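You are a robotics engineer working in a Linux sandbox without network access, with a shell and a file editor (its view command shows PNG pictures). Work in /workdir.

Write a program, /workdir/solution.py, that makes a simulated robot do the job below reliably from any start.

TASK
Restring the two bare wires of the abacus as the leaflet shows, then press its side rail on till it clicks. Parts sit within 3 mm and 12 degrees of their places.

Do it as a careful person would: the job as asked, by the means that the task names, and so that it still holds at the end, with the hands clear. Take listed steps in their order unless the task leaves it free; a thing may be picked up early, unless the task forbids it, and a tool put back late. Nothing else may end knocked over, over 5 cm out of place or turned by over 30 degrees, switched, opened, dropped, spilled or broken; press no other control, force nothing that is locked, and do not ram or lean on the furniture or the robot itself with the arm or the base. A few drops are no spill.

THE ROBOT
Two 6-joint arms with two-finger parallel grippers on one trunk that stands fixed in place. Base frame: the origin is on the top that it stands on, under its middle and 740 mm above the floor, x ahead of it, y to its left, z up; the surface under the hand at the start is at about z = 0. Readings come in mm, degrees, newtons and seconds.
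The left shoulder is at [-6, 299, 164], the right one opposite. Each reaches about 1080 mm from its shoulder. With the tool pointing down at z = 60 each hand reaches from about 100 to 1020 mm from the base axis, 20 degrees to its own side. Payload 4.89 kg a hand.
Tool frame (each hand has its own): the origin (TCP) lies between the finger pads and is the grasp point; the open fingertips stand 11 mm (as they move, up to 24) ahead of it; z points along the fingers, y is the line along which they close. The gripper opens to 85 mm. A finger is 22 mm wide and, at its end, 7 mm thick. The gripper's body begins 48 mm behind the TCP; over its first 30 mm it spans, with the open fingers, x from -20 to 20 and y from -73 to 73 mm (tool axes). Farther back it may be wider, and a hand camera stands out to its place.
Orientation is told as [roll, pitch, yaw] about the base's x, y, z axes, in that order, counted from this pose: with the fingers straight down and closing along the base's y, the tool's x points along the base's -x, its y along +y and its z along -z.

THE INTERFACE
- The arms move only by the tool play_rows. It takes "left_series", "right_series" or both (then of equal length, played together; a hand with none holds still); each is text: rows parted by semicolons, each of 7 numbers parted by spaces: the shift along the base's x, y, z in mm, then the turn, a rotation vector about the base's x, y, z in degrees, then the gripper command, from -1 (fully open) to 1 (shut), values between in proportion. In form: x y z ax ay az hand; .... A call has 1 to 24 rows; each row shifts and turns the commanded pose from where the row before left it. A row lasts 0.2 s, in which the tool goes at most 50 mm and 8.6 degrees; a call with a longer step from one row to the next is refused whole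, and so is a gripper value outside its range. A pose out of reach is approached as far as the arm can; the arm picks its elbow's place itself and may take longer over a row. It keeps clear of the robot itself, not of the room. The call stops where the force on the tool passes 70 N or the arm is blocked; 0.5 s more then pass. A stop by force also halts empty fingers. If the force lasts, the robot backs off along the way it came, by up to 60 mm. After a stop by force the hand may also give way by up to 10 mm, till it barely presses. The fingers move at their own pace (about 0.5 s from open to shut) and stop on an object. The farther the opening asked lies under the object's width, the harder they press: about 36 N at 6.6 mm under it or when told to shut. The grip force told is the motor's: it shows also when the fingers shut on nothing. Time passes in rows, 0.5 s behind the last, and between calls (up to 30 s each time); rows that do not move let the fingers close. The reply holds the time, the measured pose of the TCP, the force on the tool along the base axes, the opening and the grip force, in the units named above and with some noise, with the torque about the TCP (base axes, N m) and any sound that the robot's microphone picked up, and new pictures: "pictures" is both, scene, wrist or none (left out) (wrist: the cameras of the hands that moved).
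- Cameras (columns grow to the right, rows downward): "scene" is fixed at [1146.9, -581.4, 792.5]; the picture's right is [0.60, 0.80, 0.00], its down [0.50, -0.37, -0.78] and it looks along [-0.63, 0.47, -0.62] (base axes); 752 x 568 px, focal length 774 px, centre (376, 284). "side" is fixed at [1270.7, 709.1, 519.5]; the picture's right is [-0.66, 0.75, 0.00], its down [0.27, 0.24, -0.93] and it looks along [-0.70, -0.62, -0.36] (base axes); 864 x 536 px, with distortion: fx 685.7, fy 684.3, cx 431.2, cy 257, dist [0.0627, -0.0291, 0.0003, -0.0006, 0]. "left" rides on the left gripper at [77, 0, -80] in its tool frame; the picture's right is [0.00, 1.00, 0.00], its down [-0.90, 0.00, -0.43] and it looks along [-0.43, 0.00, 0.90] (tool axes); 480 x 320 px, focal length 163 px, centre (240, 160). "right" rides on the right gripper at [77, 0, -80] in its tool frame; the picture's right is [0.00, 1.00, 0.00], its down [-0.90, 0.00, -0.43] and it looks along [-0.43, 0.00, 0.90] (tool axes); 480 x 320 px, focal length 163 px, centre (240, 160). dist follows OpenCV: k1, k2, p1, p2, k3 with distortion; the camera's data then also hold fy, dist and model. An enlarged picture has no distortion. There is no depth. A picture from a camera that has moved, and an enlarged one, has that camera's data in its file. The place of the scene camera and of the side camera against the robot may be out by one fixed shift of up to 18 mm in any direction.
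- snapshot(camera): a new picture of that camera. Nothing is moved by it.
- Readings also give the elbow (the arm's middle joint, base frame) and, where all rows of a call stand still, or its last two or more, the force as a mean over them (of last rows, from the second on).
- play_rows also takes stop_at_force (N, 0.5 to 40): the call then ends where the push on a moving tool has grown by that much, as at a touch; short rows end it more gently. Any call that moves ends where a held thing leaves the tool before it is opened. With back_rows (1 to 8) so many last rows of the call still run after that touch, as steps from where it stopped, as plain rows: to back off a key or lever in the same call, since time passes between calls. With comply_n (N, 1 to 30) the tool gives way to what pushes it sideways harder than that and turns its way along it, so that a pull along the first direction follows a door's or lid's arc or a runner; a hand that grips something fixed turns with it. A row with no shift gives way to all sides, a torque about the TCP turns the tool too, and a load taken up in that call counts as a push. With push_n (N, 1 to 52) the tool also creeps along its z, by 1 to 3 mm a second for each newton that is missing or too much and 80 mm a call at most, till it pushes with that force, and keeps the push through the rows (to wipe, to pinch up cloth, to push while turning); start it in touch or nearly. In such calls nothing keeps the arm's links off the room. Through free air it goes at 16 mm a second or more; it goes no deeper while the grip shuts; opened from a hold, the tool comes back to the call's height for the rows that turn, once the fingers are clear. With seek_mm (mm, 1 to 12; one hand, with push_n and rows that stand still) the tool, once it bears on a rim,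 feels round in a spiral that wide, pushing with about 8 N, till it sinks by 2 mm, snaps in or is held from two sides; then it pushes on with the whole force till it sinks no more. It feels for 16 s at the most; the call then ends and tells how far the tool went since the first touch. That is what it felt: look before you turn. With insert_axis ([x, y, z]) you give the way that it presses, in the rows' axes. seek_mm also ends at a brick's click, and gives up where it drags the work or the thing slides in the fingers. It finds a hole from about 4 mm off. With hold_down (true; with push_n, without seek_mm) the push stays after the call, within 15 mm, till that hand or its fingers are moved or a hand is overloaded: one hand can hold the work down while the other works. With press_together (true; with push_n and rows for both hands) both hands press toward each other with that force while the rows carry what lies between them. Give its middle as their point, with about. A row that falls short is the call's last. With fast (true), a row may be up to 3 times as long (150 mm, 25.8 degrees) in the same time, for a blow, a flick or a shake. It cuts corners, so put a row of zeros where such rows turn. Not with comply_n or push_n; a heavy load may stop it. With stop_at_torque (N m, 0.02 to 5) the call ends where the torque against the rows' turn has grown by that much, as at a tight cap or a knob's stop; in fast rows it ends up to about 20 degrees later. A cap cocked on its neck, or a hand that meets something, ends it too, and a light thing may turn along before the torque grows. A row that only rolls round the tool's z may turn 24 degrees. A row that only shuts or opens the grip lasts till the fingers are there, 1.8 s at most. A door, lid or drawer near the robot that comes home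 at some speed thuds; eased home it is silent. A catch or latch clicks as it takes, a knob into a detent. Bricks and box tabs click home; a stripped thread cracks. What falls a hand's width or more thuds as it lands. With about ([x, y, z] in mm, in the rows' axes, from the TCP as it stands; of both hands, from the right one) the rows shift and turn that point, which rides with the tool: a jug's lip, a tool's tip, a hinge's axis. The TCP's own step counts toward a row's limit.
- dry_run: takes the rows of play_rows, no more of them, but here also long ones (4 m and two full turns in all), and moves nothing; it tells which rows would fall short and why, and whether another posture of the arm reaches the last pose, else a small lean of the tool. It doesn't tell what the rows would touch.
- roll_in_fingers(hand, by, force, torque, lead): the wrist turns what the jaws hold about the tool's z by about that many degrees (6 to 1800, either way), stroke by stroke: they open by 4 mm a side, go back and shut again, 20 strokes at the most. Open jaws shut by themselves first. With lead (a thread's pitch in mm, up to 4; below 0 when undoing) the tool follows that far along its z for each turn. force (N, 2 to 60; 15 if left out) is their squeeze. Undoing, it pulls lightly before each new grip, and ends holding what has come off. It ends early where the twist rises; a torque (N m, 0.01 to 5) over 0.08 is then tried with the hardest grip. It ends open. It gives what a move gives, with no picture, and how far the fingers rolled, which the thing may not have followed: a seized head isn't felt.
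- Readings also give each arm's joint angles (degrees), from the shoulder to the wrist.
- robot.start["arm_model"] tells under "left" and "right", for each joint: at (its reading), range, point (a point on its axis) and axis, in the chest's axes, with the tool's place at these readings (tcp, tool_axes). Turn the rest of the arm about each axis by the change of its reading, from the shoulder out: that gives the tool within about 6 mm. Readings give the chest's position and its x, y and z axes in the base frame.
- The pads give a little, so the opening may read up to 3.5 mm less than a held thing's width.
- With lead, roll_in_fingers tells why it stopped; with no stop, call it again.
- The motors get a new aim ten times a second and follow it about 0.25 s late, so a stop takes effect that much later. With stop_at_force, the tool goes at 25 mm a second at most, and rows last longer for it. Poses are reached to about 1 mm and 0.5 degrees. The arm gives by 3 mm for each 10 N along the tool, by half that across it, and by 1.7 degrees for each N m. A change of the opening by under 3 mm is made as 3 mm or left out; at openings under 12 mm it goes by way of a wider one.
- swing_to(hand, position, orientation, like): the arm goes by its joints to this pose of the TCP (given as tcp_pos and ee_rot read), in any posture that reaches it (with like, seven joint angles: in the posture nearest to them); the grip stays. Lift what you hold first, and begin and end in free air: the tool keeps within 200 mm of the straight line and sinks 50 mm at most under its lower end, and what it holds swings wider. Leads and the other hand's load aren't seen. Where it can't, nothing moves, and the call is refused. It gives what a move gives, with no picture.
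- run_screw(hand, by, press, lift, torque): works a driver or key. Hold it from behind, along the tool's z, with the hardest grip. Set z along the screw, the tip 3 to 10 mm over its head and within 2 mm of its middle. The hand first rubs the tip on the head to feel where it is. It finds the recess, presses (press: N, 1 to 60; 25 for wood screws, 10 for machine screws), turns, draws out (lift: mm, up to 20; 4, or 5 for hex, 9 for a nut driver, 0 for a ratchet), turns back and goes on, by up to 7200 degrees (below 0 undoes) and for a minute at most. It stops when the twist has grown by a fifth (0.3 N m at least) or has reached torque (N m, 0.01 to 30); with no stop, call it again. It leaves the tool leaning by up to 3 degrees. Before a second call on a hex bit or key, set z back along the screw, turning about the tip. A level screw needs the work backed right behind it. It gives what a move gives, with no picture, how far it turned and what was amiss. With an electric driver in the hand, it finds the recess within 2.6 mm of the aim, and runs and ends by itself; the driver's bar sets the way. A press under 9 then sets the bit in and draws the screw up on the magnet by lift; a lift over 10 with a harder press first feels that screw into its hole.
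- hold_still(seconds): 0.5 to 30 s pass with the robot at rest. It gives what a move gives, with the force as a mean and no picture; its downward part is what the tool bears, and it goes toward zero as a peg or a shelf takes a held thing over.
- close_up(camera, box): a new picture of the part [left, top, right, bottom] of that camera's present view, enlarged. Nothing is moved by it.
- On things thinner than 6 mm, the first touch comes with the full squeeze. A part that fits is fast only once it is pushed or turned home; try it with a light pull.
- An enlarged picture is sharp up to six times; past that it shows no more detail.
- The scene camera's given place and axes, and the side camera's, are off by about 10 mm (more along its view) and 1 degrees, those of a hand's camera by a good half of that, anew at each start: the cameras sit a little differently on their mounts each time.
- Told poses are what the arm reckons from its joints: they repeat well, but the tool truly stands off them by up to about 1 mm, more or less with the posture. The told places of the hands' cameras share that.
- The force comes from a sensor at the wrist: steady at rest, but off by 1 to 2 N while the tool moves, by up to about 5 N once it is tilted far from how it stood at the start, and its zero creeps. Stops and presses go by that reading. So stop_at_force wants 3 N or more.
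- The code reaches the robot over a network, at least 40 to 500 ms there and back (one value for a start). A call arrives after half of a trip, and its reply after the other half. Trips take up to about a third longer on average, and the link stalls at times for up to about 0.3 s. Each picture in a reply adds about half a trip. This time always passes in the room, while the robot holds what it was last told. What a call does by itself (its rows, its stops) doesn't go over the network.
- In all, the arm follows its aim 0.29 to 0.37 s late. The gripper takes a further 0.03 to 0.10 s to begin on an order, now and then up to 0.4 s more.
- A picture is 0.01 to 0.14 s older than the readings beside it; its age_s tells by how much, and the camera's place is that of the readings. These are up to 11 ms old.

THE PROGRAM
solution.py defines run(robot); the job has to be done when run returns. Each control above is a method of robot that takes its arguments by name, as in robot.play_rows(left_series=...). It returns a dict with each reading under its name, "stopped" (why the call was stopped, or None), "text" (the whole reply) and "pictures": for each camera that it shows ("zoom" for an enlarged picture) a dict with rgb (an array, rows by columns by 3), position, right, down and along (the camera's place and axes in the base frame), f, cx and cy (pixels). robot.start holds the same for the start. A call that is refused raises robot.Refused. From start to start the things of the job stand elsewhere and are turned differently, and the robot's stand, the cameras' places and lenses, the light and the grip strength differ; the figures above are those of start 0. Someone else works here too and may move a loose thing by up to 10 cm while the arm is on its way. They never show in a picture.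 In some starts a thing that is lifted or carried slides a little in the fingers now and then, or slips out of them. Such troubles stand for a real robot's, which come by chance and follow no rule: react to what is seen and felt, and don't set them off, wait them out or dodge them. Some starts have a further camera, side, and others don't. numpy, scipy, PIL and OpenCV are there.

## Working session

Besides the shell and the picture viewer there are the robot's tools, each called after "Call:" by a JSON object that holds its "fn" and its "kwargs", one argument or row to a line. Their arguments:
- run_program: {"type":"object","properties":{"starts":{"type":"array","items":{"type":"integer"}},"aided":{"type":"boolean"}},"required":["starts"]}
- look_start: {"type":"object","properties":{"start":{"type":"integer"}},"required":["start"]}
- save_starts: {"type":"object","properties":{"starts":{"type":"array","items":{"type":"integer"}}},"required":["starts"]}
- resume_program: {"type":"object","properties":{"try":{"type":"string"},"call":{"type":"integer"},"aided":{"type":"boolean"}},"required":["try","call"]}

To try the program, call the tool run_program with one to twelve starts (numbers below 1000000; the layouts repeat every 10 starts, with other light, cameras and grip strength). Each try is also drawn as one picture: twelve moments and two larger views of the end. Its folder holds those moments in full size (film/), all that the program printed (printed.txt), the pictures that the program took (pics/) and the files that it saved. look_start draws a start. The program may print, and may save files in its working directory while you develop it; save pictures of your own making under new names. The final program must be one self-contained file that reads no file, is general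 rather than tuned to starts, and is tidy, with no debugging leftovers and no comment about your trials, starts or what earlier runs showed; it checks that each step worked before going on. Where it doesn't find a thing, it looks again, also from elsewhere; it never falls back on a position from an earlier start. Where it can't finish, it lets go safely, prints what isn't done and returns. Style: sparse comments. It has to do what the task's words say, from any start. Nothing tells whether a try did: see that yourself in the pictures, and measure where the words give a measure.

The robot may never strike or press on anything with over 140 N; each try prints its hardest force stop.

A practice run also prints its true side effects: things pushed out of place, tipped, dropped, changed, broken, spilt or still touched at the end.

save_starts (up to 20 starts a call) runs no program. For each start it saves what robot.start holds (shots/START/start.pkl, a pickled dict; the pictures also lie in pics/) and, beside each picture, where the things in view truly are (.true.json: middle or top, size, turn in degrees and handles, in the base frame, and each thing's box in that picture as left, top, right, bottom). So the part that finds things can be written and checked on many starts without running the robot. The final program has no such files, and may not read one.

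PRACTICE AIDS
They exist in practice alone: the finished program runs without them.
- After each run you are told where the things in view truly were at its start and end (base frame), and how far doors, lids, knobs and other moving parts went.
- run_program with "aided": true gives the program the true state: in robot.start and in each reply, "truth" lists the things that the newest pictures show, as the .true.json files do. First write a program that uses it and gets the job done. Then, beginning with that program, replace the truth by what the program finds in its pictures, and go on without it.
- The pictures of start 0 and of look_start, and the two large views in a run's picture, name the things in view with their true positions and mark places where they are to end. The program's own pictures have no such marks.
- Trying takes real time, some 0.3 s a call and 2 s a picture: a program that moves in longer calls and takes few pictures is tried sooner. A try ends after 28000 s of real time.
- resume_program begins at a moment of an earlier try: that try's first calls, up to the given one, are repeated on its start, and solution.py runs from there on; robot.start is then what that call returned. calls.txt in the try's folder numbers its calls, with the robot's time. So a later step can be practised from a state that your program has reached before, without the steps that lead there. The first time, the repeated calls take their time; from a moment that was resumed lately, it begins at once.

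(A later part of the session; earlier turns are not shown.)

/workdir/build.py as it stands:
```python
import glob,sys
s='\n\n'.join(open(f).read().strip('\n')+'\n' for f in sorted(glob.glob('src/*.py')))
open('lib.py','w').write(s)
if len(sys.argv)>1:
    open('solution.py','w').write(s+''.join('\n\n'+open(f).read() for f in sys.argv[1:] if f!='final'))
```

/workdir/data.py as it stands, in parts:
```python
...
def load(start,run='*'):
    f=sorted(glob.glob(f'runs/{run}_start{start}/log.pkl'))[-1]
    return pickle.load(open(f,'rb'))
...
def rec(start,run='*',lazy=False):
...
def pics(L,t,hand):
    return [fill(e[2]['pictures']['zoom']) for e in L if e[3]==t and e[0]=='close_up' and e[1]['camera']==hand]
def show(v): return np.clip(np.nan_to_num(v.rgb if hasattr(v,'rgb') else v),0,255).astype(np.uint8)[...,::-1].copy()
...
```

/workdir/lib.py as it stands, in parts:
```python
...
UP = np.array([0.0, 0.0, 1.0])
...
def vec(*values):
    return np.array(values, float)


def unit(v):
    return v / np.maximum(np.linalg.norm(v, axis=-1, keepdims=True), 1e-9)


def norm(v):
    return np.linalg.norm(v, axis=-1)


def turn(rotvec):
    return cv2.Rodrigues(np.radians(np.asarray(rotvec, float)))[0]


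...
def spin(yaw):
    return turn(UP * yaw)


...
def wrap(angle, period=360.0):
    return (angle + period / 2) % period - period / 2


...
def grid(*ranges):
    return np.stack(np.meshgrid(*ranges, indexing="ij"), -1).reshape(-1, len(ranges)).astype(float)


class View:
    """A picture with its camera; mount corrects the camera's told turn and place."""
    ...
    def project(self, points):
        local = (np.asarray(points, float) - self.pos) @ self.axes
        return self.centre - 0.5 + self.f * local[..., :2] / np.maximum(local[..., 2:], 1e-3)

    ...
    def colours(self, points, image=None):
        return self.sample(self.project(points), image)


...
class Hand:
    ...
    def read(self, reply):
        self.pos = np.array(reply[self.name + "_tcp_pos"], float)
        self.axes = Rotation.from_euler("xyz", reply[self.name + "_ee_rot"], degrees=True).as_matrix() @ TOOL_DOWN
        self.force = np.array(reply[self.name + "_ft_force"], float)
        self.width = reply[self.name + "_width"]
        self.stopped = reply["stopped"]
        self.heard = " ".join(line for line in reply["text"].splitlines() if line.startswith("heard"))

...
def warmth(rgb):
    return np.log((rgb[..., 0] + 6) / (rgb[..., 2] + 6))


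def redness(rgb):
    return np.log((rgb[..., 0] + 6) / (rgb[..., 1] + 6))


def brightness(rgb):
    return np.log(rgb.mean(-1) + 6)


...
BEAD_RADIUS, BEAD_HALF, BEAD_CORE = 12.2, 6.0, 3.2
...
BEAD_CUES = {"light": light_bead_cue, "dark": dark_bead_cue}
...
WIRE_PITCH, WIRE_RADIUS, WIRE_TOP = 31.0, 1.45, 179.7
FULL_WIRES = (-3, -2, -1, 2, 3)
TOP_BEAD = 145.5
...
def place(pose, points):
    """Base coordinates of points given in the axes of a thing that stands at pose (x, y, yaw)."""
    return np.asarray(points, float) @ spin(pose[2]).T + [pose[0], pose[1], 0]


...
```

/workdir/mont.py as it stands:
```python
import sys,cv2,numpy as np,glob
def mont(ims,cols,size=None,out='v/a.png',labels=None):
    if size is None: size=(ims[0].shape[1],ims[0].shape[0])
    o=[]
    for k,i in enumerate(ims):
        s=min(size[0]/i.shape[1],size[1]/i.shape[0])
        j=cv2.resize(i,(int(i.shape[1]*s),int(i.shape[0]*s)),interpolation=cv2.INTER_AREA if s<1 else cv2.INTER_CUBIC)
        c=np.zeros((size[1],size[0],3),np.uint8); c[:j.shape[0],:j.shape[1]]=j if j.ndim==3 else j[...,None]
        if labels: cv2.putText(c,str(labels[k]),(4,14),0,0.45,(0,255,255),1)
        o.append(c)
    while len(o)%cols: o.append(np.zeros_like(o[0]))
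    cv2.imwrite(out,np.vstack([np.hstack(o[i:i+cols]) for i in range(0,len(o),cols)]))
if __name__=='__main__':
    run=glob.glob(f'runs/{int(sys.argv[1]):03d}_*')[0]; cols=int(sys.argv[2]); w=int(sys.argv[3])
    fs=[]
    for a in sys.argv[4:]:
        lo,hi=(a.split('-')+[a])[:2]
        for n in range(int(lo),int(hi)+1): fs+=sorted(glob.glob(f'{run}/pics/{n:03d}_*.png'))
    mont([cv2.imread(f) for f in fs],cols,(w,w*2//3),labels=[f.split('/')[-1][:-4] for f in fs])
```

```bash
cd /workdir && cat > src/40_map.py <<'EOF'
CELL = 2.0
MAP_X, MAP_Y = np.arange(120, 800, CELL), np.arange(-800, 800, CELL)
MAP_POINTS = grid(MAP_X, MAP_Y, [0]).reshape(len(MAP_X), len(MAP_Y), 3)


def ramp(values, low, high):
    return np.clip((values - low) / (high - low), 0, 1).astype(np.float32)


def tones_of(view):
    """Warmth, redness and brightness, counted from those of the blue table top."""
    tones = np.dstack([warmth(view.rgb), redness(view.rgb), brightness(view.rgb)])
    seen = view.colours(grid(np.arange(250, 700, 10), np.arange(-600, 600, 10), [0]), tones)
    seen = seen[np.isfinite(seen[:, 0])]
    return tones - np.median(seen[seen[:, 0] < np.percentile(seen[:, 0], 8) + 0.15], 0)


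def level_map(views, z, screens=()):
    """The tones of the level z as seen from above, leaving out what each view sees behind the screens."""
    points = MAP_POINTS + z * UP
    total, weights = np.zeros(points.shape), np.zeros(points.shape[:2])
    for view in views:
        tones = tones_of(view)
        for screen in screens:
            hull = cv2.convexHull(np.clip(view.project(screen.corners()), -9999, 9999).astype(np.int32))
            cv2.fillConvexPoly(tones, hull, (np.nan,) * 3)
        seen = view.colours(points, tones)
        weight = unit(view.pos - points)[..., 2] ** 16 * np.isfinite(seen[..., 0])
        total += weight[..., None] * np.nan_to_num(seen)
        weights += weight
    return np.moveaxis(total / (weights[..., None] + 1e-9), -1, 0).astype(np.float32)


def mean_over(image, yaw, *patches):
    """For each place of a thing with this yaw, the map's mean over patches (x, y, half x, half y) in its axes."""
    patches = np.array(patches, float)
    reach = math.ceil(np.max(norm(np.abs(patches[:, :2]) + patches[:, 2:])) / CELL)
    steps = CELL * np.arange(-reach, reach + 1)
    local = grid(steps, steps) @ spin(yaw)[:2, :2]
    kernel = sum(ramp(np.min(patch[2:] - np.abs(local - patch[:2]), 1), -1, 1) for patch in patches)
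    return cv2.filter2D(image, -1, kernel.reshape(len(steps), -1) / kernel.sum(), borderType=cv2.BORDER_CONSTANT)


def best_pose(score, yaws):
    """The (x, y, yaw) at which the map score(yaw) is highest, and that score."""
    def peak(yaw):
        scores = score(yaw)
        return scores.max(), yaw, *MAP_POINTS.reshape(-1, 3)[scores.argmax(), :2]

    coarse = max(map(peak, yaws))[1]
    value, yaw, x, y = max(map(peak, coarse + (yaws[1] - yaws[0]) * np.linspace(-0.6, 0.6, 7)))
    return vec(x, y, yaw), value


def find_table(views):
    """A mask of the map's cells that lie on the table."""
    warm, red, _ = level_map(views, 0)
    blue = cv2.morphologyEx(((warm < 0.2) & (red < 0.13)).astype(np.uint8), cv2.MORPH_OPEN, np.ones((7, 7)))
    blue[(np.abs(MAP_POINTS[..., 1]) > 780) | (MAP_POINTS[..., 0] < 250)] = 0
    labels, _ = ndimage.label(blue & (np.abs(warm) + np.abs(red) > 0))
    sizes = np.bincount(labels.ravel())[1:]
    cells = np.argwhere(np.isin(labels, 1 + np.flatnonzero(sizes > 0.2 * sizes.max())))[:, ::-1]
    return cv2.fillConvexPoly(np.zeros_like(blue), cv2.convexHull(cells.astype(np.int32)), 1) > 0


def find_frame(views, table):
    """Looks for the five full stacks over the dark stand."""
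    warm, _, bright = level_map(views, TOP_BEAD + 2)
    yellow = ramp(warm, 0.3, 0.6) * ramp(bright, -0.6, -0.2)
    dark = ramp(-level_map(views, STAND_TOP)[2], 0.2, 0.8) * table

    def score(yaw):
        full = mean_over(yellow, yaw, *[(WIRE_PITCH * wire, 0, 9, 9) for wire in FULL_WIRES])
        bare = mean_over(yellow, yaw, (WIRE_PITCH / 2, 0, 22, 9))
        return (full - bare / 2) * mean_over(dark, yaw, (0, 36, 125, 10), (0, -36, 125, 10))

    return best_pose(score, np.arange(-180, 180, 6))


def find_leaflet(views):
    """Looks for the blank margin along the leaflet's lower edge; the pose's x axis points out of its face."""
    warm, _, bright = level_map(views, 5)
    paper = ramp(warm, 0.1, 0.3) * ramp(bright, -0.35, 0)

    def score(yaw):
        beside = mean_over(paper, yaw, (-6, 222, 6, 8), (-6, -222, 6, 8))
        return mean_over(paper, yaw, (-6, 0, 6, 210)) - mean_over(paper, yaw, (8, 0, 8, 210)) - beside / 5

    return best_pose(score, np.arange(-60, 61, 3))


def find_mats(views, table, screens):
    """The poses of the green mat and of the grey one, which carries two blocks."""
    warm, red, bright = level_map(views, MAT_TOP, screens) * table
    green = ramp(warm - 2 * red, 0.05, 0.3) * ramp(red, 0.2, 0.1)
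    grey = ramp(red, 0.03, 0.15)
    yellow = ramp(warm, 0.3, 0.6) * ramp(bright, -0.4, -0.1)
    long, short = MAT_HALF
    inner = [(side * (long - 8), 0, 8, short) for side in (-1, 1)] + [(0, side * (short - 8), long, 8) for side in (-1, 1)]
    outer = [(side * (long + 8), 0, 8, short) for side in (-1, 1)] + [(0, side * (short + 8), long, 8) for side in (-1, 1)]

    def felt(image, yaw):
        return mean_over(image, yaw, *inner) - mean_over(image, yaw, *outer)

    def with_blocks(yaw):
        return felt(grey, yaw) + mean_over(yellow, yaw, *[(*block, *BLOCK_HALF) for block in BLOCKS]) / 8

    return [best_pose(lambda yaw: felt(green, yaw), np.arange(-90, 90, 5)), best_pose(with_blocks, np.arange(-180, 180, 5))]


def find_rail(views, table, screens):
    warm, red, _ = level_map(views, 18, screens)
    brown = np.where(table, (ramp(warm, 0.3, 0.65) + ramp(red, 0.2, 0.45)) / 2, np.float32(0.25))
    length = RAIL_HALF[0]

    def score(yaw):
        beside = np.maximum(*(mean_over(brown, yaw, (0, side, length, 4)) for side in (-20, 20)))
        beyond = mean_over(brown, yaw, (length + 8, 0, 6, 9), (-length - 8, 0, 6, 9))
        return mean_over(brown, yaw, (0, 0, length, 10)) - beside - beyond / 10

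    return best_pose(score, np.arange(-90, 90, 3))


def bead_map(tones, colour):
    """How much each cell looks like the middle of a bead of this colour."""
    warm, red, bright = tones
    if colour == "light":
        image = ramp(warm + 0.7 * bright, 0.1, 0.7)
    else:
        image = ramp(-bright + np.minimum(warm, 0.3), 0.3, 1.3)
    around = np.sort([mean_over(image, yaw, (17, 0, 2, 6)) for yaw in range(0, 360, 45)], 0)
    inside = np.sort([mean_over(image, yaw, (6, 0, 4, 4)) for yaw in range(0, 360, 45)], 0)
    return inside[:6].mean(0) - around[2:7].mean(0)


def find_beads(views, table, screens):
    """Likely loose beads as (score, colour, centre), the likeliest first."""
    levels = (BEAD_HALF, MAT_TOP + BEAD_HALF)
    tones = [level_map(views, z, screens) for z in levels]
    found = []
    for colour in BEAD_CUES:
        scores = np.array([bead_map(level, colour) for level in tones]) * table
        best = scores.max(0)
        for i, j in np.argwhere((best == ndimage.maximum_filter(best, 9)) & (best > 0.15)):
            found.append((best[i, j], colour, MAP_POINTS[i, j] + UP * levels[scores[:, i, j].argmax()]))
    return sorted(found, key=lambda bead: -bead[0])
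EOF
cat > src/36_solids.py <<'EOF'
STAND_TOP, MAT_TOP = 16.0, 10.0
MAT_HALF = (140.0, 100.0)
BLOCKS, BLOCK_HALF = ((-71, 65), (71, 65)), (5.0, 25.0)
RAIL_HALF = vec(128, 11, 7.5)


class Box:
    def __init__(self, centre, axes, half):
        self.centre, self.axes, self.half = np.asarray(centre, float), axes, np.asarray(half, float)

    def corners(self):
        return self.centre + grid([-1, 1], [-1, 1], [-1, 1]) * self.half @ self.axes.T

    def distance(self, points):
        """From the surface, below zero inside."""
        beyond = np.abs((points - self.centre) @ self.axes) - self.half
        return norm(np.maximum(beyond, 0)) + np.minimum(beyond.max(-1), 0)


def standing_box(pose, x, y, half_x, half_y, top):
    """A box that reaches from under the table top up to top."""
    return Box(place(pose, (x, y, top / 2 - 10)), spin(pose[2]), (half_x, half_y, top / 2 + 10))


def frame_box(frame):
    return standing_box(frame, 0, 0, 129, 13, 184)


def leaflet_box(pose):
    """The card, which leans back by 30 degrees."""
    axes = spin(pose[2]) @ turn([0, -30, 0])
    return Box(place(pose, (0, 0, 0)) + axes @ vec(-3, 0, 148), axes, (4, 212, 150))
EOF
python3 build.py; cat > t_map.py <<'EOF'
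from data import *
from lib import *
import time,sys
M=pickle.load(open('mounts2.pkl','rb'))
ims=[]
for s in range(30,40):
    L=rec(s,'009'); T=L[0][2]['truth']
    vs=[View(p,M[s,h][0]) for h in ('left','right') for p in pics(L,'survey',h)]
    t=time.time()
    table=find_table(vs); fr=find_frame(vs,table); lf=find_leaflet(vs); sc=[frame_box(fr[0]),leaflet_box(lf[0])]
    mats=find_mats(vs,table,sc); rail=find_rail(vs,table,sc); B=find_beads(vs,table,sc)
    r=[x for x in T if 'rail' in x['name']][0]
    f=lambda a:'%s %.2f'%(np.round(a[0],1),a[1])
    print(s,'%.0fs'%(time.time()-t),'fr',f(fr),'lf',f(lf),'mats',f(mats[0]),f(mats[1]),'rail',np.round(rail[0]-[*r['centre'][:2],wrap(r['yaw'],180)],1),'%.2f'%rail[1])
    for c in BEAD_CUES:
        P=np.array([x['centre'] for x in T if c in x['name']])
        good=[(b[0],norm(P[:,:2]-b[2][:2]).min()) for b in B if b[1]==c and norm(P[:,:2]-b[2][:2]).min()<8]
        print('    ',c,len(good),np.array(good)[-3:,0],'err %.1f'%max(g[1] for g in good),'false',[(round(float(b[0]),2),*b[2][:2].astype(int).tolist()) for b in B if b[1]==c and norm(P[:,:2]-b[2][:2]).min()>=8][:4])
    w,r_,b=level_map(vs,10,sc)
    im=np.clip(np.dstack([np.exp(b-w/2),np.exp(b+w/2-r_),np.exp(b+w/2)])*150*(0.5+0.5*table[...,None]),0,255).astype(np.uint8)
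    ims.append(im)
mont(ims,2)
EOF
python3 t_map.py
```

```text
30 20s fr [506.  80.  90.] 0.65 lf [338. 356.  -3.] 0.89 mats [ 524. -194.    0.] 0.87 [524. 356.   0.] 0.83 rail [-1.   3.  -0.6] 0.71
     light 10 [0.98 0.96 0.95] err 2.2 false [(0.85, 404, 422), (0.75, 650, 422), (0.66, 722, 220), (0.62, 722, 360)]
     dark 4 [0.55 0.37 0.34] err 5.8 false [(0.51, 720, -254), (0.51, 528, -44), (0.49, 722, 312), (0.48, 720, -344)]
31 20s fr [506.  80.  90.] 0.61 lf [332.  394.    4.2] 0.88 mats [ 524. -196.    0.] 0.92 [524. 354.   0.] 0.86 rail [-12.   17.    0.6] 0.85
     light 10 [0.99 0.97 0.94] err 5.1 false [(0.99, 436, 588), (0.68, 454, 432), (0.68, 596, 432), (0.67, 454, 408)]
     dark 4 [0.38 0.37 0.25] err 6.3 false [(0.51, 722, -180), (0.51, 526, 216), (0.49, 482, -48), (0.49, 528, -46)]
32 20s fr [ 508. -120.   90.] 0.63 lf [300.  118.  -10.2] 0.87 mats [ 524. -394.    0.] 0.89 [526. 154.   0.] 0.81 rail [-1.   1.   0.6] 0.82
     light 10 [0.93 0.87 0.83] err 2.8 false [(0.92, 406, 220), (0.78, 652, 220), (0.67, 722, 412), (0.62, 722, 460)]
     dark 4 [0.71 0.34 0.26] err 5.0 false [(0.59, 308, 338), (0.56, 634, 230), (0.52, 720, 394), (0.51, 532, -248)]
33 19s fr [ 508. -120.   90.] 0.57 lf [276.  126.    1.8] 0.63 mats [ 524. -396.    0.] 0.85 [524. 154.   0.] 0.79 rail [ 0.  -1.  -0.4] 0.97
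     light 10 [0.88 0.82 0.77] err 5.4 false [(0.91, 432, 336), (0.78, 654, 268), (0.66, 454, 230), (0.64, 454, 206)]
     dark 4 [0.65 0.37 0.22] err 6.0 false [(0.54, 294, 344), (0.53, 310, 342), (0.51, 426, 342), (0.46, 532, -250)]
34 19s fr [ 508. -120.   90.] 0.51 lf [306.  124.   -3.6] 0.85 mats [ 524. -394.    0.] 0.87 [534. 176.  -4.] 0.73 rail [-2.   3.   0.6] 0.86
     light 10 [0.82 0.75 0.69] err 3.6 false [(0.92, 544, 370), (0.66, 722, 376), (0.62, 466, 232), (0.62, 468, 256)]
     dark 3 [0.72 0.66 0.33] err 3.6 false [(0.55, 290, 344), (0.53, 302, 344), (0.46, 532, -248), (0.45, 722, -328)]
35 19s fr [504.  80.  90.] 0.60 lf [342.  366.    3.6] 0.86 mats [ 524. -194.    0.] 0.90 [530. 356.   2.] 0.90 rail [-3.   1.   1.8] 0.84
     light 10 [0.96 0.95 0.87] err 6.7 false [(0.97, 436, 498), (0.9, 414, 266), (0.66, 458, 406), (0.64, 458, 432)]
     dark 4 [0.63 0.35 0.33] err 5.8 false [(0.51, 526, -48), (0.5, 526, 216), (0.47, 480, -46), (0.45, 718, 244)]
36 19s fr [ 508. -120.   90.] 0.53 lf [318.  144.    9.6] 0.61 mats [ 524. -396.    0.] 0.81 [526. 170.   1.] 0.78 rail [   0.    -1.  -177.8] 0.85
     light 10 [0.78 0.77 0.73] err 3.0 false [(0.93, 576, 434), (0.62, 574, 202), (0.6, 454, 246), (0.57, 722, -494)]
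     dark 3 [0.68 0.37 0.2 ] err 5.0 false [(0.74, 574, 64), (0.58, 722, -504), (0.54, 272, 360), (0.47, 532, -250)]
37 20s fr [ 506. -120.   90.] 0.66 lf [322.   96.   10.2] 0.49 mats [ 524. -394.    0.] 0.90 [524. 156.   0.] 0.72 rail [ 1.   0.  -0.2] 0.80
     light 10 [0.98 0.92 0.77] err 3.0 false [(0.91, 408, 206), (0.7, 718, 410), (0.68, 638, 268), (0.57, 724, -484)]
     dark 3 [0.68 0.66 0.25] err 4.5 false [(0.64, 272, 316), (0.57, 284, 376), (0.51, 528, -248), (0.44, 554, 258)]
38 19s fr [504.  130.   91.2] 0.69 lf [334.  486.    0.6] 0.79 mats [ 524. -144.    0.] 0.92 [524. 406.   0.] 0.87 rail [ 1.  -1.  -0.6] 0.92
     light 10 [0.89 0.88 0.83] err 2.2 false [(0.89, 466, 542), (0.64, 454, 486), (0.64, 454, 460), (0.6, 724, -412)]
     dark 4 [0.6  0.32 0.19] err 5.0 false [(0.48, 724, -460), (0.47, 282, 294), (0.47, 724, -330), (0.47, 482, 4)]
39 19s fr [ 508. -120.   90.] 0.69 lf [282.  110.   -6.6] 0.75 mats [ 526. -396.    0.] 0.89 [528. 168.   2.] 0.78 rail [1.  0.  0.4] 0.82
     light 10 [0.9  0.82 0.8 ] err 4.1 false [(0.88, 548, 428), (0.64, 726, -490), (0.62, 474, 210), (0.6, 454, 242)]
     dark 3 [0.76 0.66 0.23] err 3.2 false [(0.53, 532, -248), (0.51, 722, -324), (0.48, 722, -282), (0.47, 726, -502)]
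```

View /workdir/v/a.png

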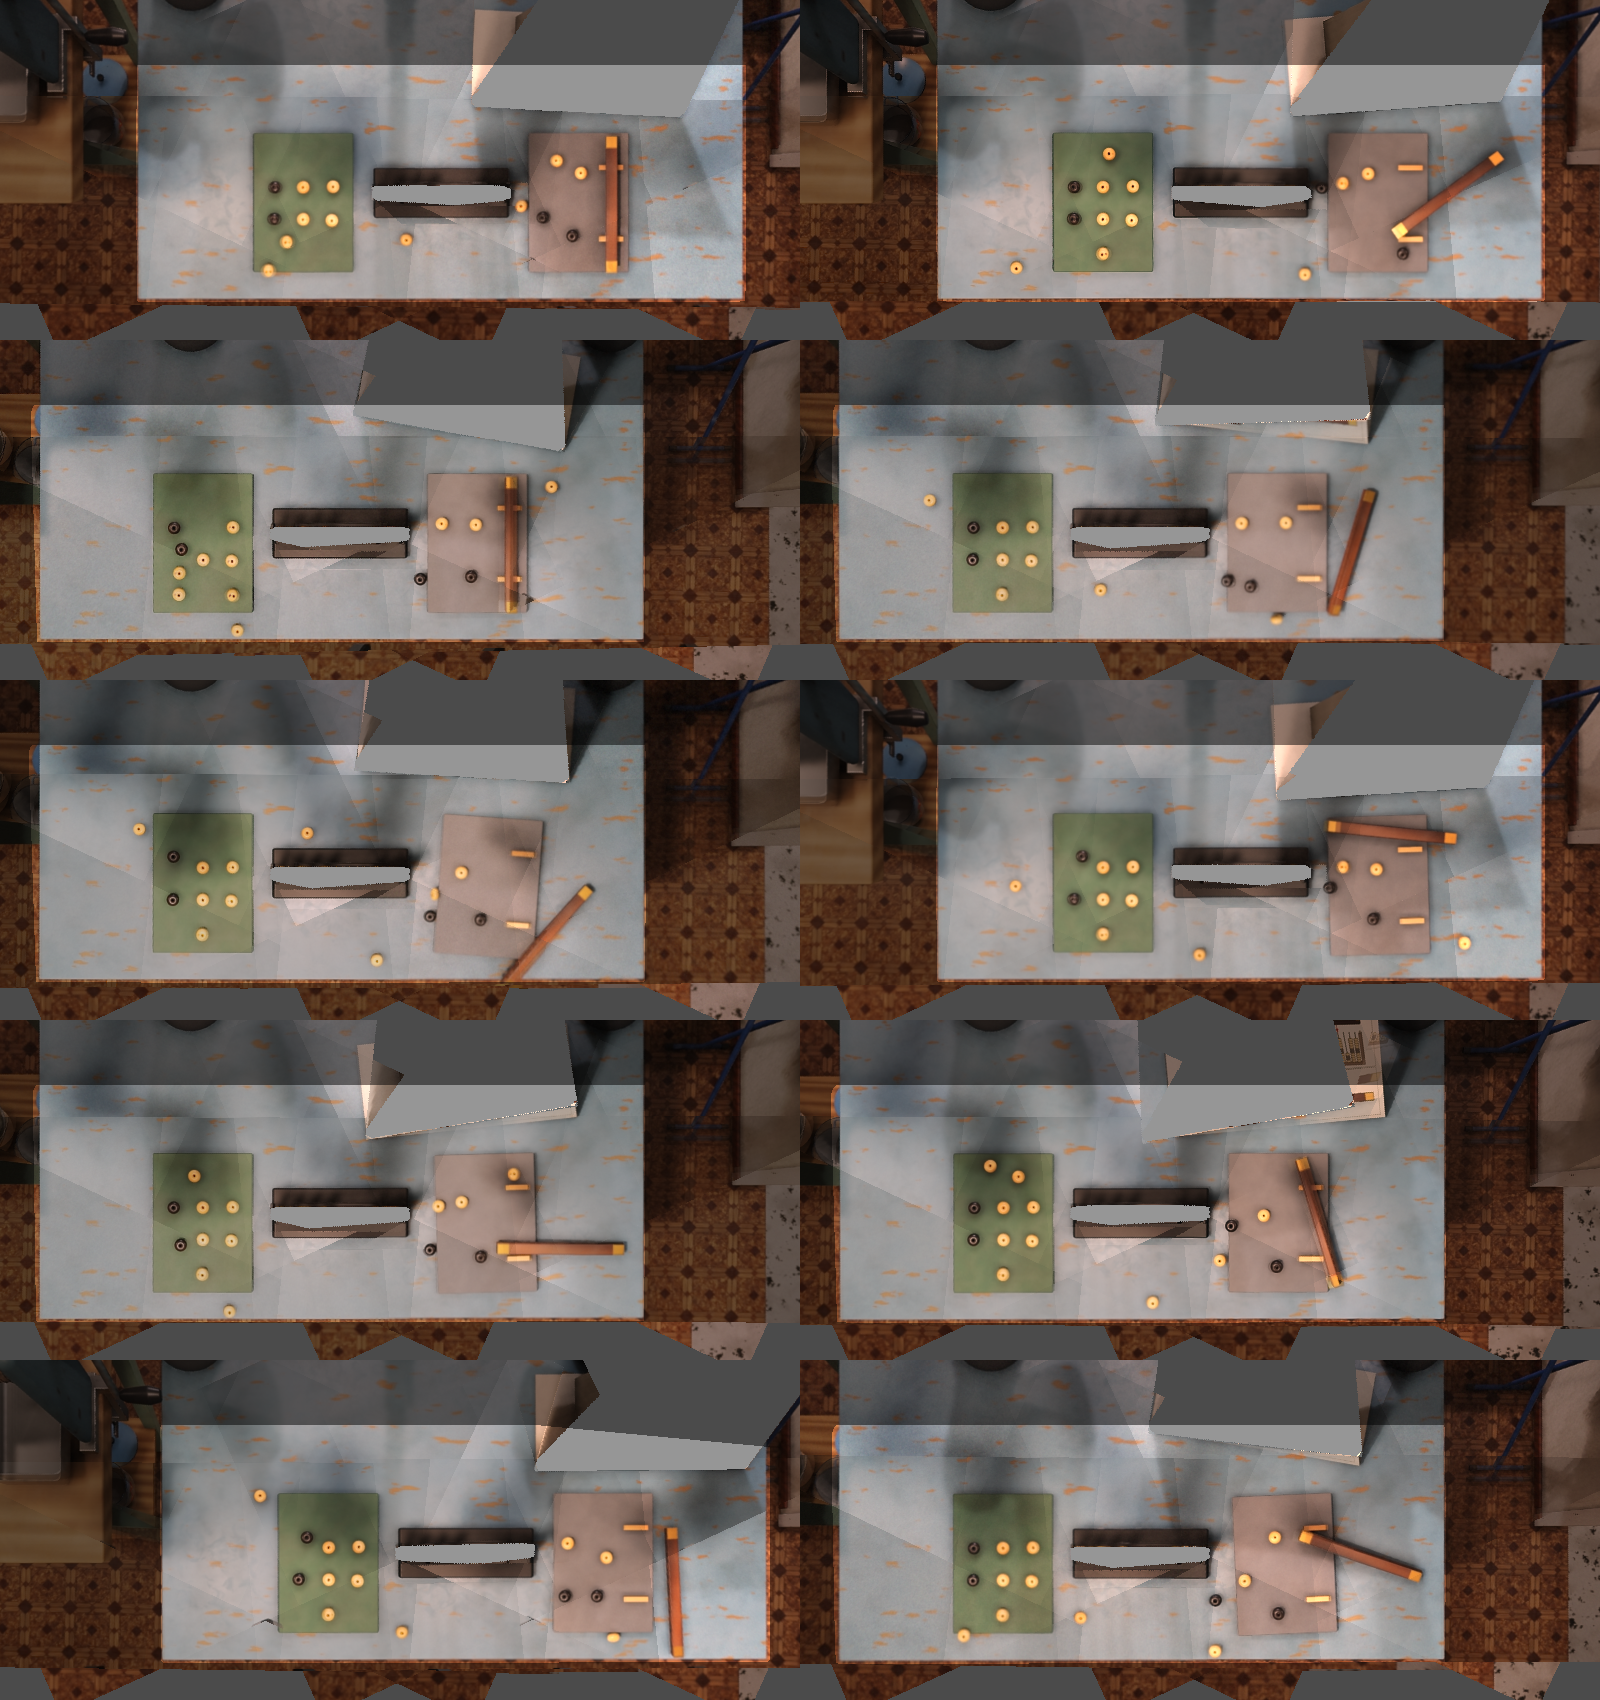

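```bash
cd /workdir && python3 - <<'EOF'
s=open('src/40_map.py').read()
a=s.index('def level_map'); b=s.index('def mean_over')
s=s[:a]+'''def level_map(views, z, screens=()):
    """The tones of the level z as seen from above, leaving out what each view sees behind the screens."""
    total = np.zeros(MAP_POINTS.shape[:2] + (4,), np.float32)
    for view in views:
        tones = np.dstack([tones_of(view), np.ones_like(view.rgb[..., 0])])
        for screen in screens:
            hull = cv2.convexHull(np.clip(view.project(screen.corners()), -9999, 9999).astype(np.int32))
            cv2.fillConvexPoly(tones, hull, (0, 0, 0, 0))
        near = np.abs(MAP_Y - view.pos[1]) < 500
        points = MAP_POINTS[:, near] + z * UP
        total[:, near] += np.nan_to_num(view.colours(points, tones)) * unit(view.pos - points)[..., 2:] ** 16
    return np.moveaxis(total[..., :3] / (total[..., 3:] + 1e-9), -1, 0)


'''+s[b:]
s=s.replace('''    warm, _, bright = level_map(views, 5)
    paper = ramp(warm, 0.1, 0.3) * ramp(bright, -0.35, 0)
''','''    warm, _, bright = level_map(views, 5)
    paper = ramp(warm, 0.08, 0.28) * ramp(bright, -1.0, -0.5) * table
''').replace("def find_leaflet(views)","def find_leaflet(views, table)")
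s=s.replace('''        beside = mean_over(paper, yaw, (-6, 222, 6, 8), (-6, -222, 6, 8))
        return mean_over(paper, yaw, (-6, 0, 6, 210)) - mean_over(paper, yaw, (8, 0, 8, 210)) - beside / 5
''','''        beside = mean_over(paper, yaw, (-6, 222, 6, 8), (-6, -222, 6, 8))
        inside = mean_over(paper, yaw, (-6, 0, 6, 210), (-30, 0, 10, 210))
        return inside - mean_over(paper, yaw, (8, 0, 8, 210)) - beside / 8
''')
s=s.replace("    blue[(np.abs(MAP_POINTS[..., 1]) > 780) | (MAP_POINTS[..., 0] < 250)] = 0\n","")
a=s.index('def bead_map')
s=s[:a]+'''def bead_map(tones, colour, free):
    """How much each cell looks like the middle of a bead of this colour."""
    warm, red, bright = tones
    image = ramp(warm + 0.7 * bright, 0, 0.8) if colour == "light" else 2.5 * ramp(red - bright, 0, 2.5)
    image = np.where(free, image, np.float32(0.3))
    around = np.sort([mean_over(image, yaw, (17, 0, 2, 6)) for yaw in range(0, 360, 45)], 0)
    inside = np.sort([mean_over(image, yaw, (7, 0, 4, 4)) for yaw in range(0, 360, 45)], 0)
    return (inside[:6].mean(0) - around[2:7].mean(0)) * free


def find_beads(views, free, screens):
    """Likely loose beads in the free cells, as (score, colour, centre), the likeliest first."""
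    levels = (BEAD_HALF, MAT_TOP + BEAD_HALF)
    tones = [level_map(views, z, screens) for z in levels]
    found = []
    for colour in BEAD_CUES:
        scores = np.array([bead_map(level, colour, free) for level in tones])
        best = scores.max(0)
        for i, j in np.argwhere((best == ndimage.maximum_filter(best, 13)) & (best > 0.15)):
            found.append((best[i, j], colour, MAP_POINTS[i, j] + UP * levels[scores[:, i, j].argmax()]))
    return sorted(found, key=lambda bead: -bead[0])
'''
s=s.replace("(ramp(warm, 0.3, 0.65) + ramp(red, 0.2, 0.45)) / 2","ramp(warm, 0.3, 0.65)").replace("warm, red, _ = level_map(views, 18, screens)","warm = level_map(views, 18, screens)[0]")
open('src/40_map.py','w').write(s)
s=open('t_map.py').read()
s=s.replace("find_leaflet(vs)","find_leaflet(vs,table)").replace("B=find_beads(vs,table,sc)","""free=ndimage.binary_erosion(table,iterations=2)
    for b in [standing_box(fr[0],0,0,137,52,16),standing_box(rail[0],0,0,132,13,20)]+[standing_box(mats[1][0],*k,6,26,18) for k in BLOCKS]: free&=b.distance(MAP_POINTS)>0
    B=find_beads(vs,free,sc)""").replace("wrap(r['yaw'],180)],1)","rail[0][2]-wrap(rail[0][2]-r['yaw'],180)],1)")
open('t_map.py','w').write(s)
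EOF
python3 build.py; python3 t_map.py
```

```text
30 18s fr [506.  80.  90.] 0.65 lf [340.  354.   -3.6] 0.86 mats [ 524. -194.    0.] 0.87 [524. 356.   0.] 0.83 rail [5. 3. 0.] 0.71
     light 10 [0.88 0.88 0.84] err 2.2 false [(0.36, 396, 422), (0.35, 458, 472), (0.33, 636, 514), (0.33, 280, 152)]
     dark 4 [0.8  0.79 0.75] err 5.8 false [(0.65, 488, 226), (0.64, 132, -446), (0.61, 132, -386), (0.56, 132, -414)]
31 19s fr [506.  80.  90.] 0.61 lf [332.  396.    4.2] 0.89 mats [ 524. -196.    0.] 0.92 [524. 354.   0.] 0.87 rail [0.  1.  0.6] 0.85
     light 10 [0.89 0.88 0.83] err 2.0 false [(0.36, 126, 212), (0.35, 276, 32), (0.34, 164, -84), (0.34, 634, 514)]
     dark 4 [0.98 0.68 0.56] err 5.7 false [(0.7, 488, 228), (0.66, 132, -448), (0.63, 132, -390), (0.6, 130, -420)]
32 19s fr [ 508. -120.   90.] 0.63 lf [302.  120.  -10.2] 0.81 mats [ 524. -394.    0.] 0.89 [526. 154.   0.] 0.81 rail [5.  1.  0.6] 0.81
     light 10 [0.78 0.77 0.74] err 2.2 false [(0.5, 242, -726), (0.41, 306, -730), (0.41, 166, -284), (0.37, 462, -726)]
     dark 4 [0.97 0.95 0.9 ] err 4.1 false [(0.97, 368, -724), (0.88, 220, -724), (0.87, 132, 376), (0.84, 454, -724)]
33 20s fr [ 508. -120.   90.] 0.57 lf [282.  130.    0.6] 0.76 mats [ 524. -396.    0.] 0.85 [524. 154.   0.] 0.79 rail [-2.  -1.   0.2] 0.97
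     light 10 [0.73 0.71 0.69] err 5.4 false [(0.37, 164, -284), (0.36, 304, -728), (0.34, 240, -726), (0.3, 306, 196)]
     dark 4 [0.82 0.73 0.7 ] err 4.5 false [(0.9, 132, 376), (0.82, 484, 24), (0.77, 134, 416), (0.67, 220, -726)]
34 19s fr [ 508. -120.   90.] 0.51 lf [308.  126.   -3.6] 0.86 mats [ 524. -394.    0.] 0.87 [534. 176.  -4.] 0.73 rail [-2.   3.   0.6] 0.88
     light 10 [0.65 0.65 0.54] err 3.0 false [(0.39, 134, -68), (0.39, 166, -284), (0.38, 462, -726), (0.38, 240, -728)]
     dark 4 [0.91 0.75 0.74] err 3.6 false [(1.12, 370, -726), (1.07, 216, -726), (0.92, 484, 24), (0.85, 134, 412)]
35 19s fr [504.  80.  90.] 0.60 lf [344.  366.    3.6] 0.85 mats [ 524. -194.    0.] 0.90 [530. 356.   2.] 0.90 rail [-3.   1.   1.8] 0.84
     light 10 [0.87 0.84 0.76] err 1.0 false [(0.33, 158, 270), (0.32, 374, 522), (0.31, 276, 32), (0.31, 324, 158)]
     dark 4 [0.84 0.7  0.64] err 5.8 false [(0.71, 482, 224), (0.62, 132, -448), (0.61, 132, -388), (0.58, 134, 686)]
36 20s fr [ 508. -120.   90.] 0.53 lf [320.  142.   10.2] 0.74 mats [ 524. -396.    0.] 0.81 [526. 170.   1.] 0.78 rail [ 0.  -1.   2.8] 0.85
     light 10 [0.62 0.61 0.56] err 3.0 false [(0.36, 164, -286), (0.3, 182, -66), (0.3, 242, -726), (0.28, 460, -726)]
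     dark 4 [0.89 0.84 0.79] err 5.0 false [(0.91, 484, 24), (0.82, 134, 408), (0.78, 132, 378), (0.69, 132, 448)]
37 20s fr [ 506. -120.   90.] 0.66 lf [332.  158.    5.4] 0.64 mats [ 524. -394.    0.] 0.90 [524. 156.   0.] 0.72 rail [ 1.   0.  -0.2] 0.80
     light 10 [0.85 0.81 0.7 ] err 2.2 false [(0.52, 248, -726), (0.39, 166, -284), (0.37, 168, -38), (0.32, 378, -262)]
     dark 4 [1.05 0.72 0.68] err 5.7 false [(0.93, 460, -724), (0.89, 484, 24), (0.87, 226, -726), (0.83, 364, -724)]
38 20s fr [504.  130.   91.2] 0.69 lf [336. 484.   0.] 0.88 mats [ 524. -144.    0.] 0.92 [524. 406.   0.] 0.87 rail [ 1.  -1.  -0.6] 0.91
     light 10 [0.78 0.75 0.75] err 2.2 false [(0.38, 166, -32), (0.32, 376, -10), (0.32, 164, 278), (0.31, 276, 278)]
     dark 4 [0.79 0.79 0.73] err 3.6 false [(0.66, 132, -386), (0.65, 484, 276), (0.63, 132, -450), (0.63, 176, 348)]
39 20s fr [ 508. -120.   90.] 0.69 lf [282.  108.   -6.6] 0.72 mats [ 526. -396.    0.] 0.89 [528. 168.   2.] 0.78 rail [1.  0.  0.4] 0.82
     light 10 [0.79 0.74 0.72] err 5.1 false [(0.47, 246, -726), (0.39, 196, -78), (0.38, 308, 198), (0.38, 166, -284)]
     dark 4 [0.92 0.65 0.63] err 4.1 false [(0.94, 132, 376), (0.83, 462, -724), (0.79, 486, 24), (0.73, 134, 410)]
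```

```bash
cd /workdir && cat > t_v.py <<'EOF'
from data import *
from lib import *
M=pickle.load(open('mounts2.pkl','rb'))
ims=[];im2=[]
for s in (33,37,30,35):
    L=rec(s,'009'); T=L[0][2]['truth']
    vs=[View(p,M[s,h][0]) for h in ('left','right') for p in pics(L,'survey',h)]
    table=find_table(vs)
    warm,r_,bright=level_map(vs,5)
    paper = ramp(warm, 0.08, 0.28) * ramp(bright, -1.0, -0.5) * table
    im=np.clip(np.dstack([np.exp(bright-warm/2),np.exp(bright+warm/2-r_),np.exp(bright+warm/2)])*150,0,255).astype(np.uint8)
    ims+=[im[:170,320:720],(paper[:170,320:720]*255).astype(np.uint8)]
    w,r_,b=level_map(vs,16)
    im=np.clip(np.dstack([np.exp(b-w/2),np.exp(b+w/2-r_),np.exp(b+w/2)])*220,0,255).astype(np.uint8)
    for t in T:
        if 'dark' in t['name']:
            i,j=int((t['centre'][0]-120)/2),int((t['centre'][1]+800)/2); im2.append(im[i-15:i+16,j-15:j+16])
mont(ims,2,(600,255)); mont(im2,8,(150,150),out='v/b.png')
cv2.imwrite('v/a.png',np.vstack([cv2.imread('v/a.png'),cv2.imread('v/b.png')]))
EOF
python3 t_v.py
```

```text
(no output)
```

View /workdir/v/a.png

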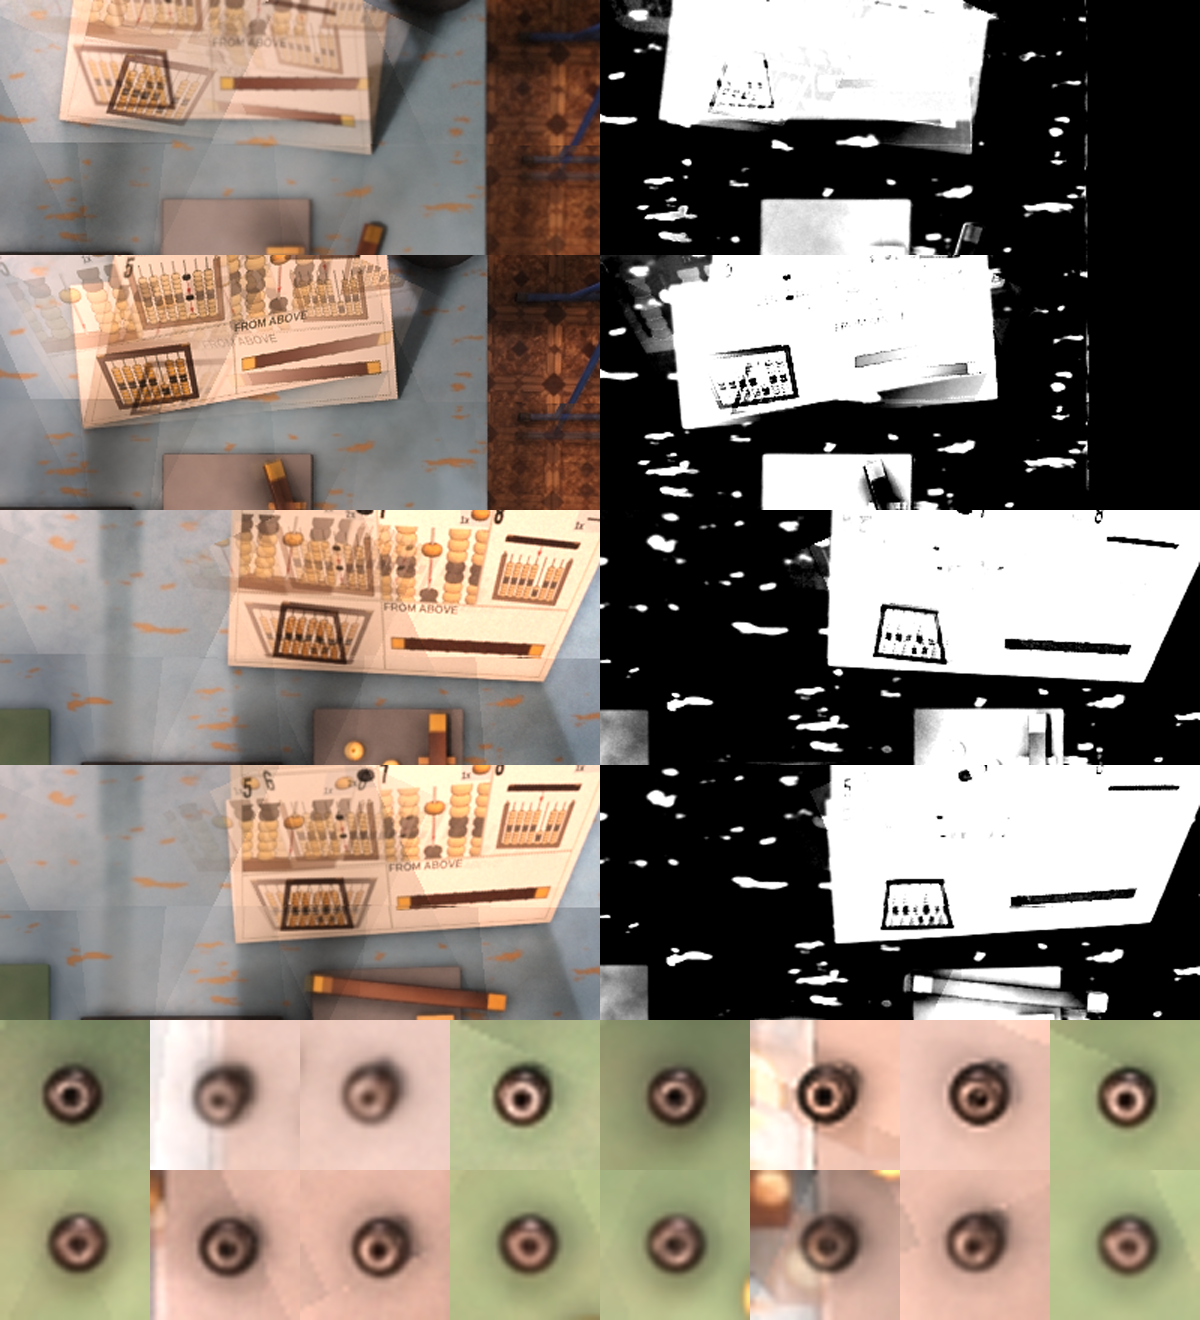

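```bash
cd /workdir && ls runs/009_start33/film && python3 - <<'EOF'
from data import *
fs=sorted(glob.glob('runs/009_start33/film/*'))
mont([cv2.imread(f)[0:230,200:560] for f in fs[:6]],3,(540,345),labels=[f[-10:] for f in fs])
EOF
```

```text
00_0s.png
01_7s.png
02_19s.png
03_27s.png
04_43s.png
05_49s.png
06_62s.png
07_68s.png
08_81s.png
09_87s.png
10_98s.png
11_101s.png
```

View /workdir/v/a.png

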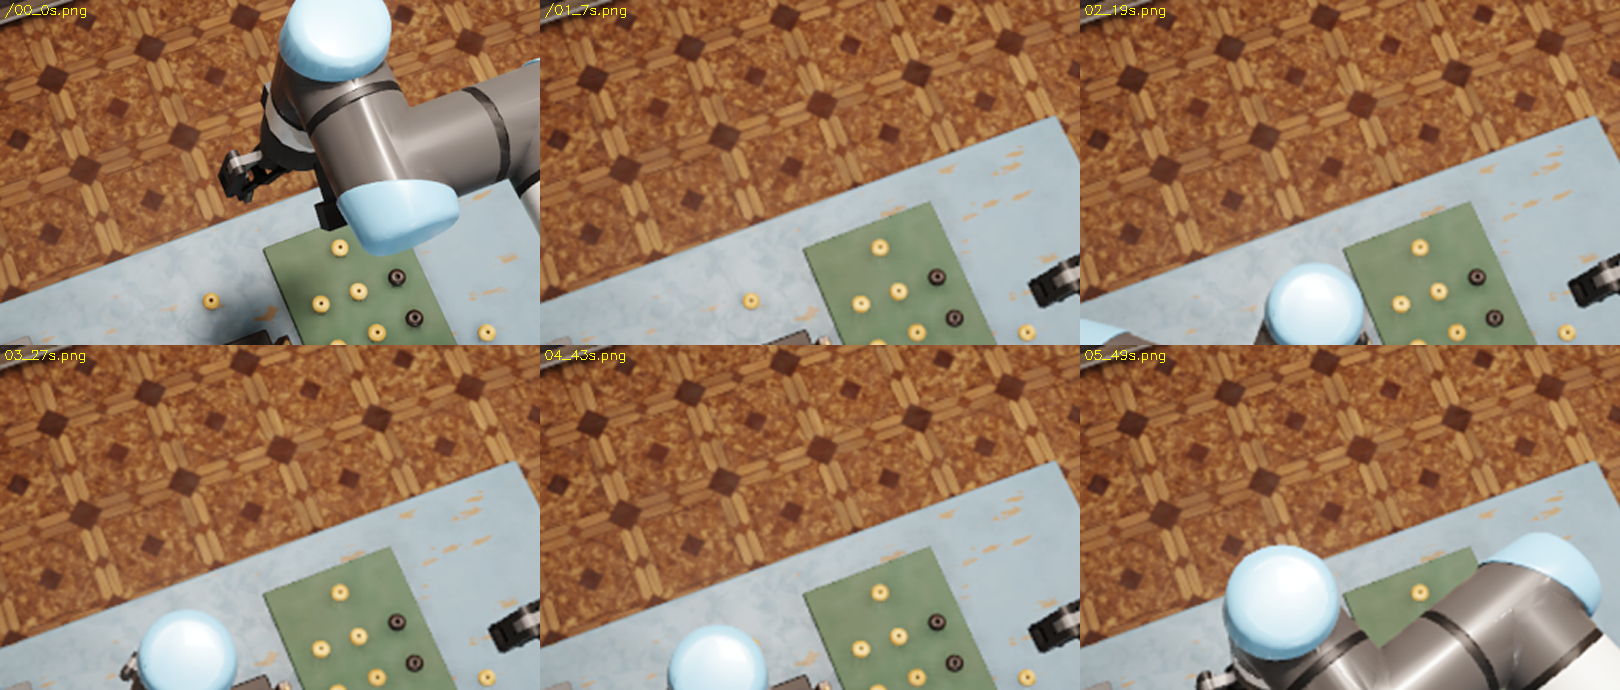

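```bash
cd /workdir && cat > t_v.py <<'EOF'
from data import *
from lib import *
M=pickle.load(open('mounts2.pkl','rb'))
for s in range(30,40):
    L=rec(s,'009'); T=L[0][2]['truth']
    vs=[View(p,M[s,h][0]) for h in ('left','right') for p in pics(L,'survey',h)]
    table=find_table(vs)
    print(s,L[0][2]['left_joint angles'][:2],*['%s %.2f'%find_leaflet(vs[i:i+2],table) for i in (2,4,10)])
print([e[2]['left_joint angles'][:2] for e in L[1:14] if e[0]=='play_rows'])
L=rec(33,'009')
mont([show(L[0][2]['pictures'][k]['rgb']) for k in ('scene','side')],2,(860,600))
EOF
python3 t_v.py
```

```text
30 [30.0, 8.9] [338. 356.  -3.] 0.79 [340. 354.  -3.] 0.87 [ 626.  -246.    24.6] 0.57
31 [23.9, 15.5] [334.  394.    3.6] 0.78 [334.  392.    4.2] 0.91 [ 624.  -258.    25.2] 0.61
32 [38.8, 5.1] [302.  118.  -10.8] 0.79 [302.  120.  -10.2] 0.63 [302.  122.  -10.2] 0.81
33 [40.2, 6.8] [278.  124.   -0.6] 0.86 [304.  122.   -6.6] 0.75 [306.  130.   -7.2] 0.86
34 [34.7, 15.0] [308.  126.   -4.2] 0.82 [308.  122.   -4.2] 0.75 [312.  130.   -4.2] 0.85
35 [29.2, 21.8] [344.  366.    3.6] 0.76 [344.  364.    3.6] 0.87 [ 626.  -248.    25.2] 0.52
36 [38.3, 4.5] [320.  140.    9.6] 0.80 [334. 142.   6.] 0.69 [336. 142.   6.] 0.80
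37 [33.0, 26.6] [314.  154.    9.6] 0.82 [332.  156.    5.4] 0.87 [334.  156.    4.8] 0.82
38 [22.2, -0.1] [336.  442.   -0.6] 0.78 [336. 486.   0.] 0.88 [ 618.  -216.    24.6] 0.54
39 [34.4, 28.2] [282.  110.   -7.2] 0.89 [296.  108.  -11.4] 0.75 [294.  110.  -10.8] 0.84
[[34.4, 28.2], [17.6, 5.9], [18.9, 21.9], [-16.2, 8.5], [-14.0, -5.6]]
```

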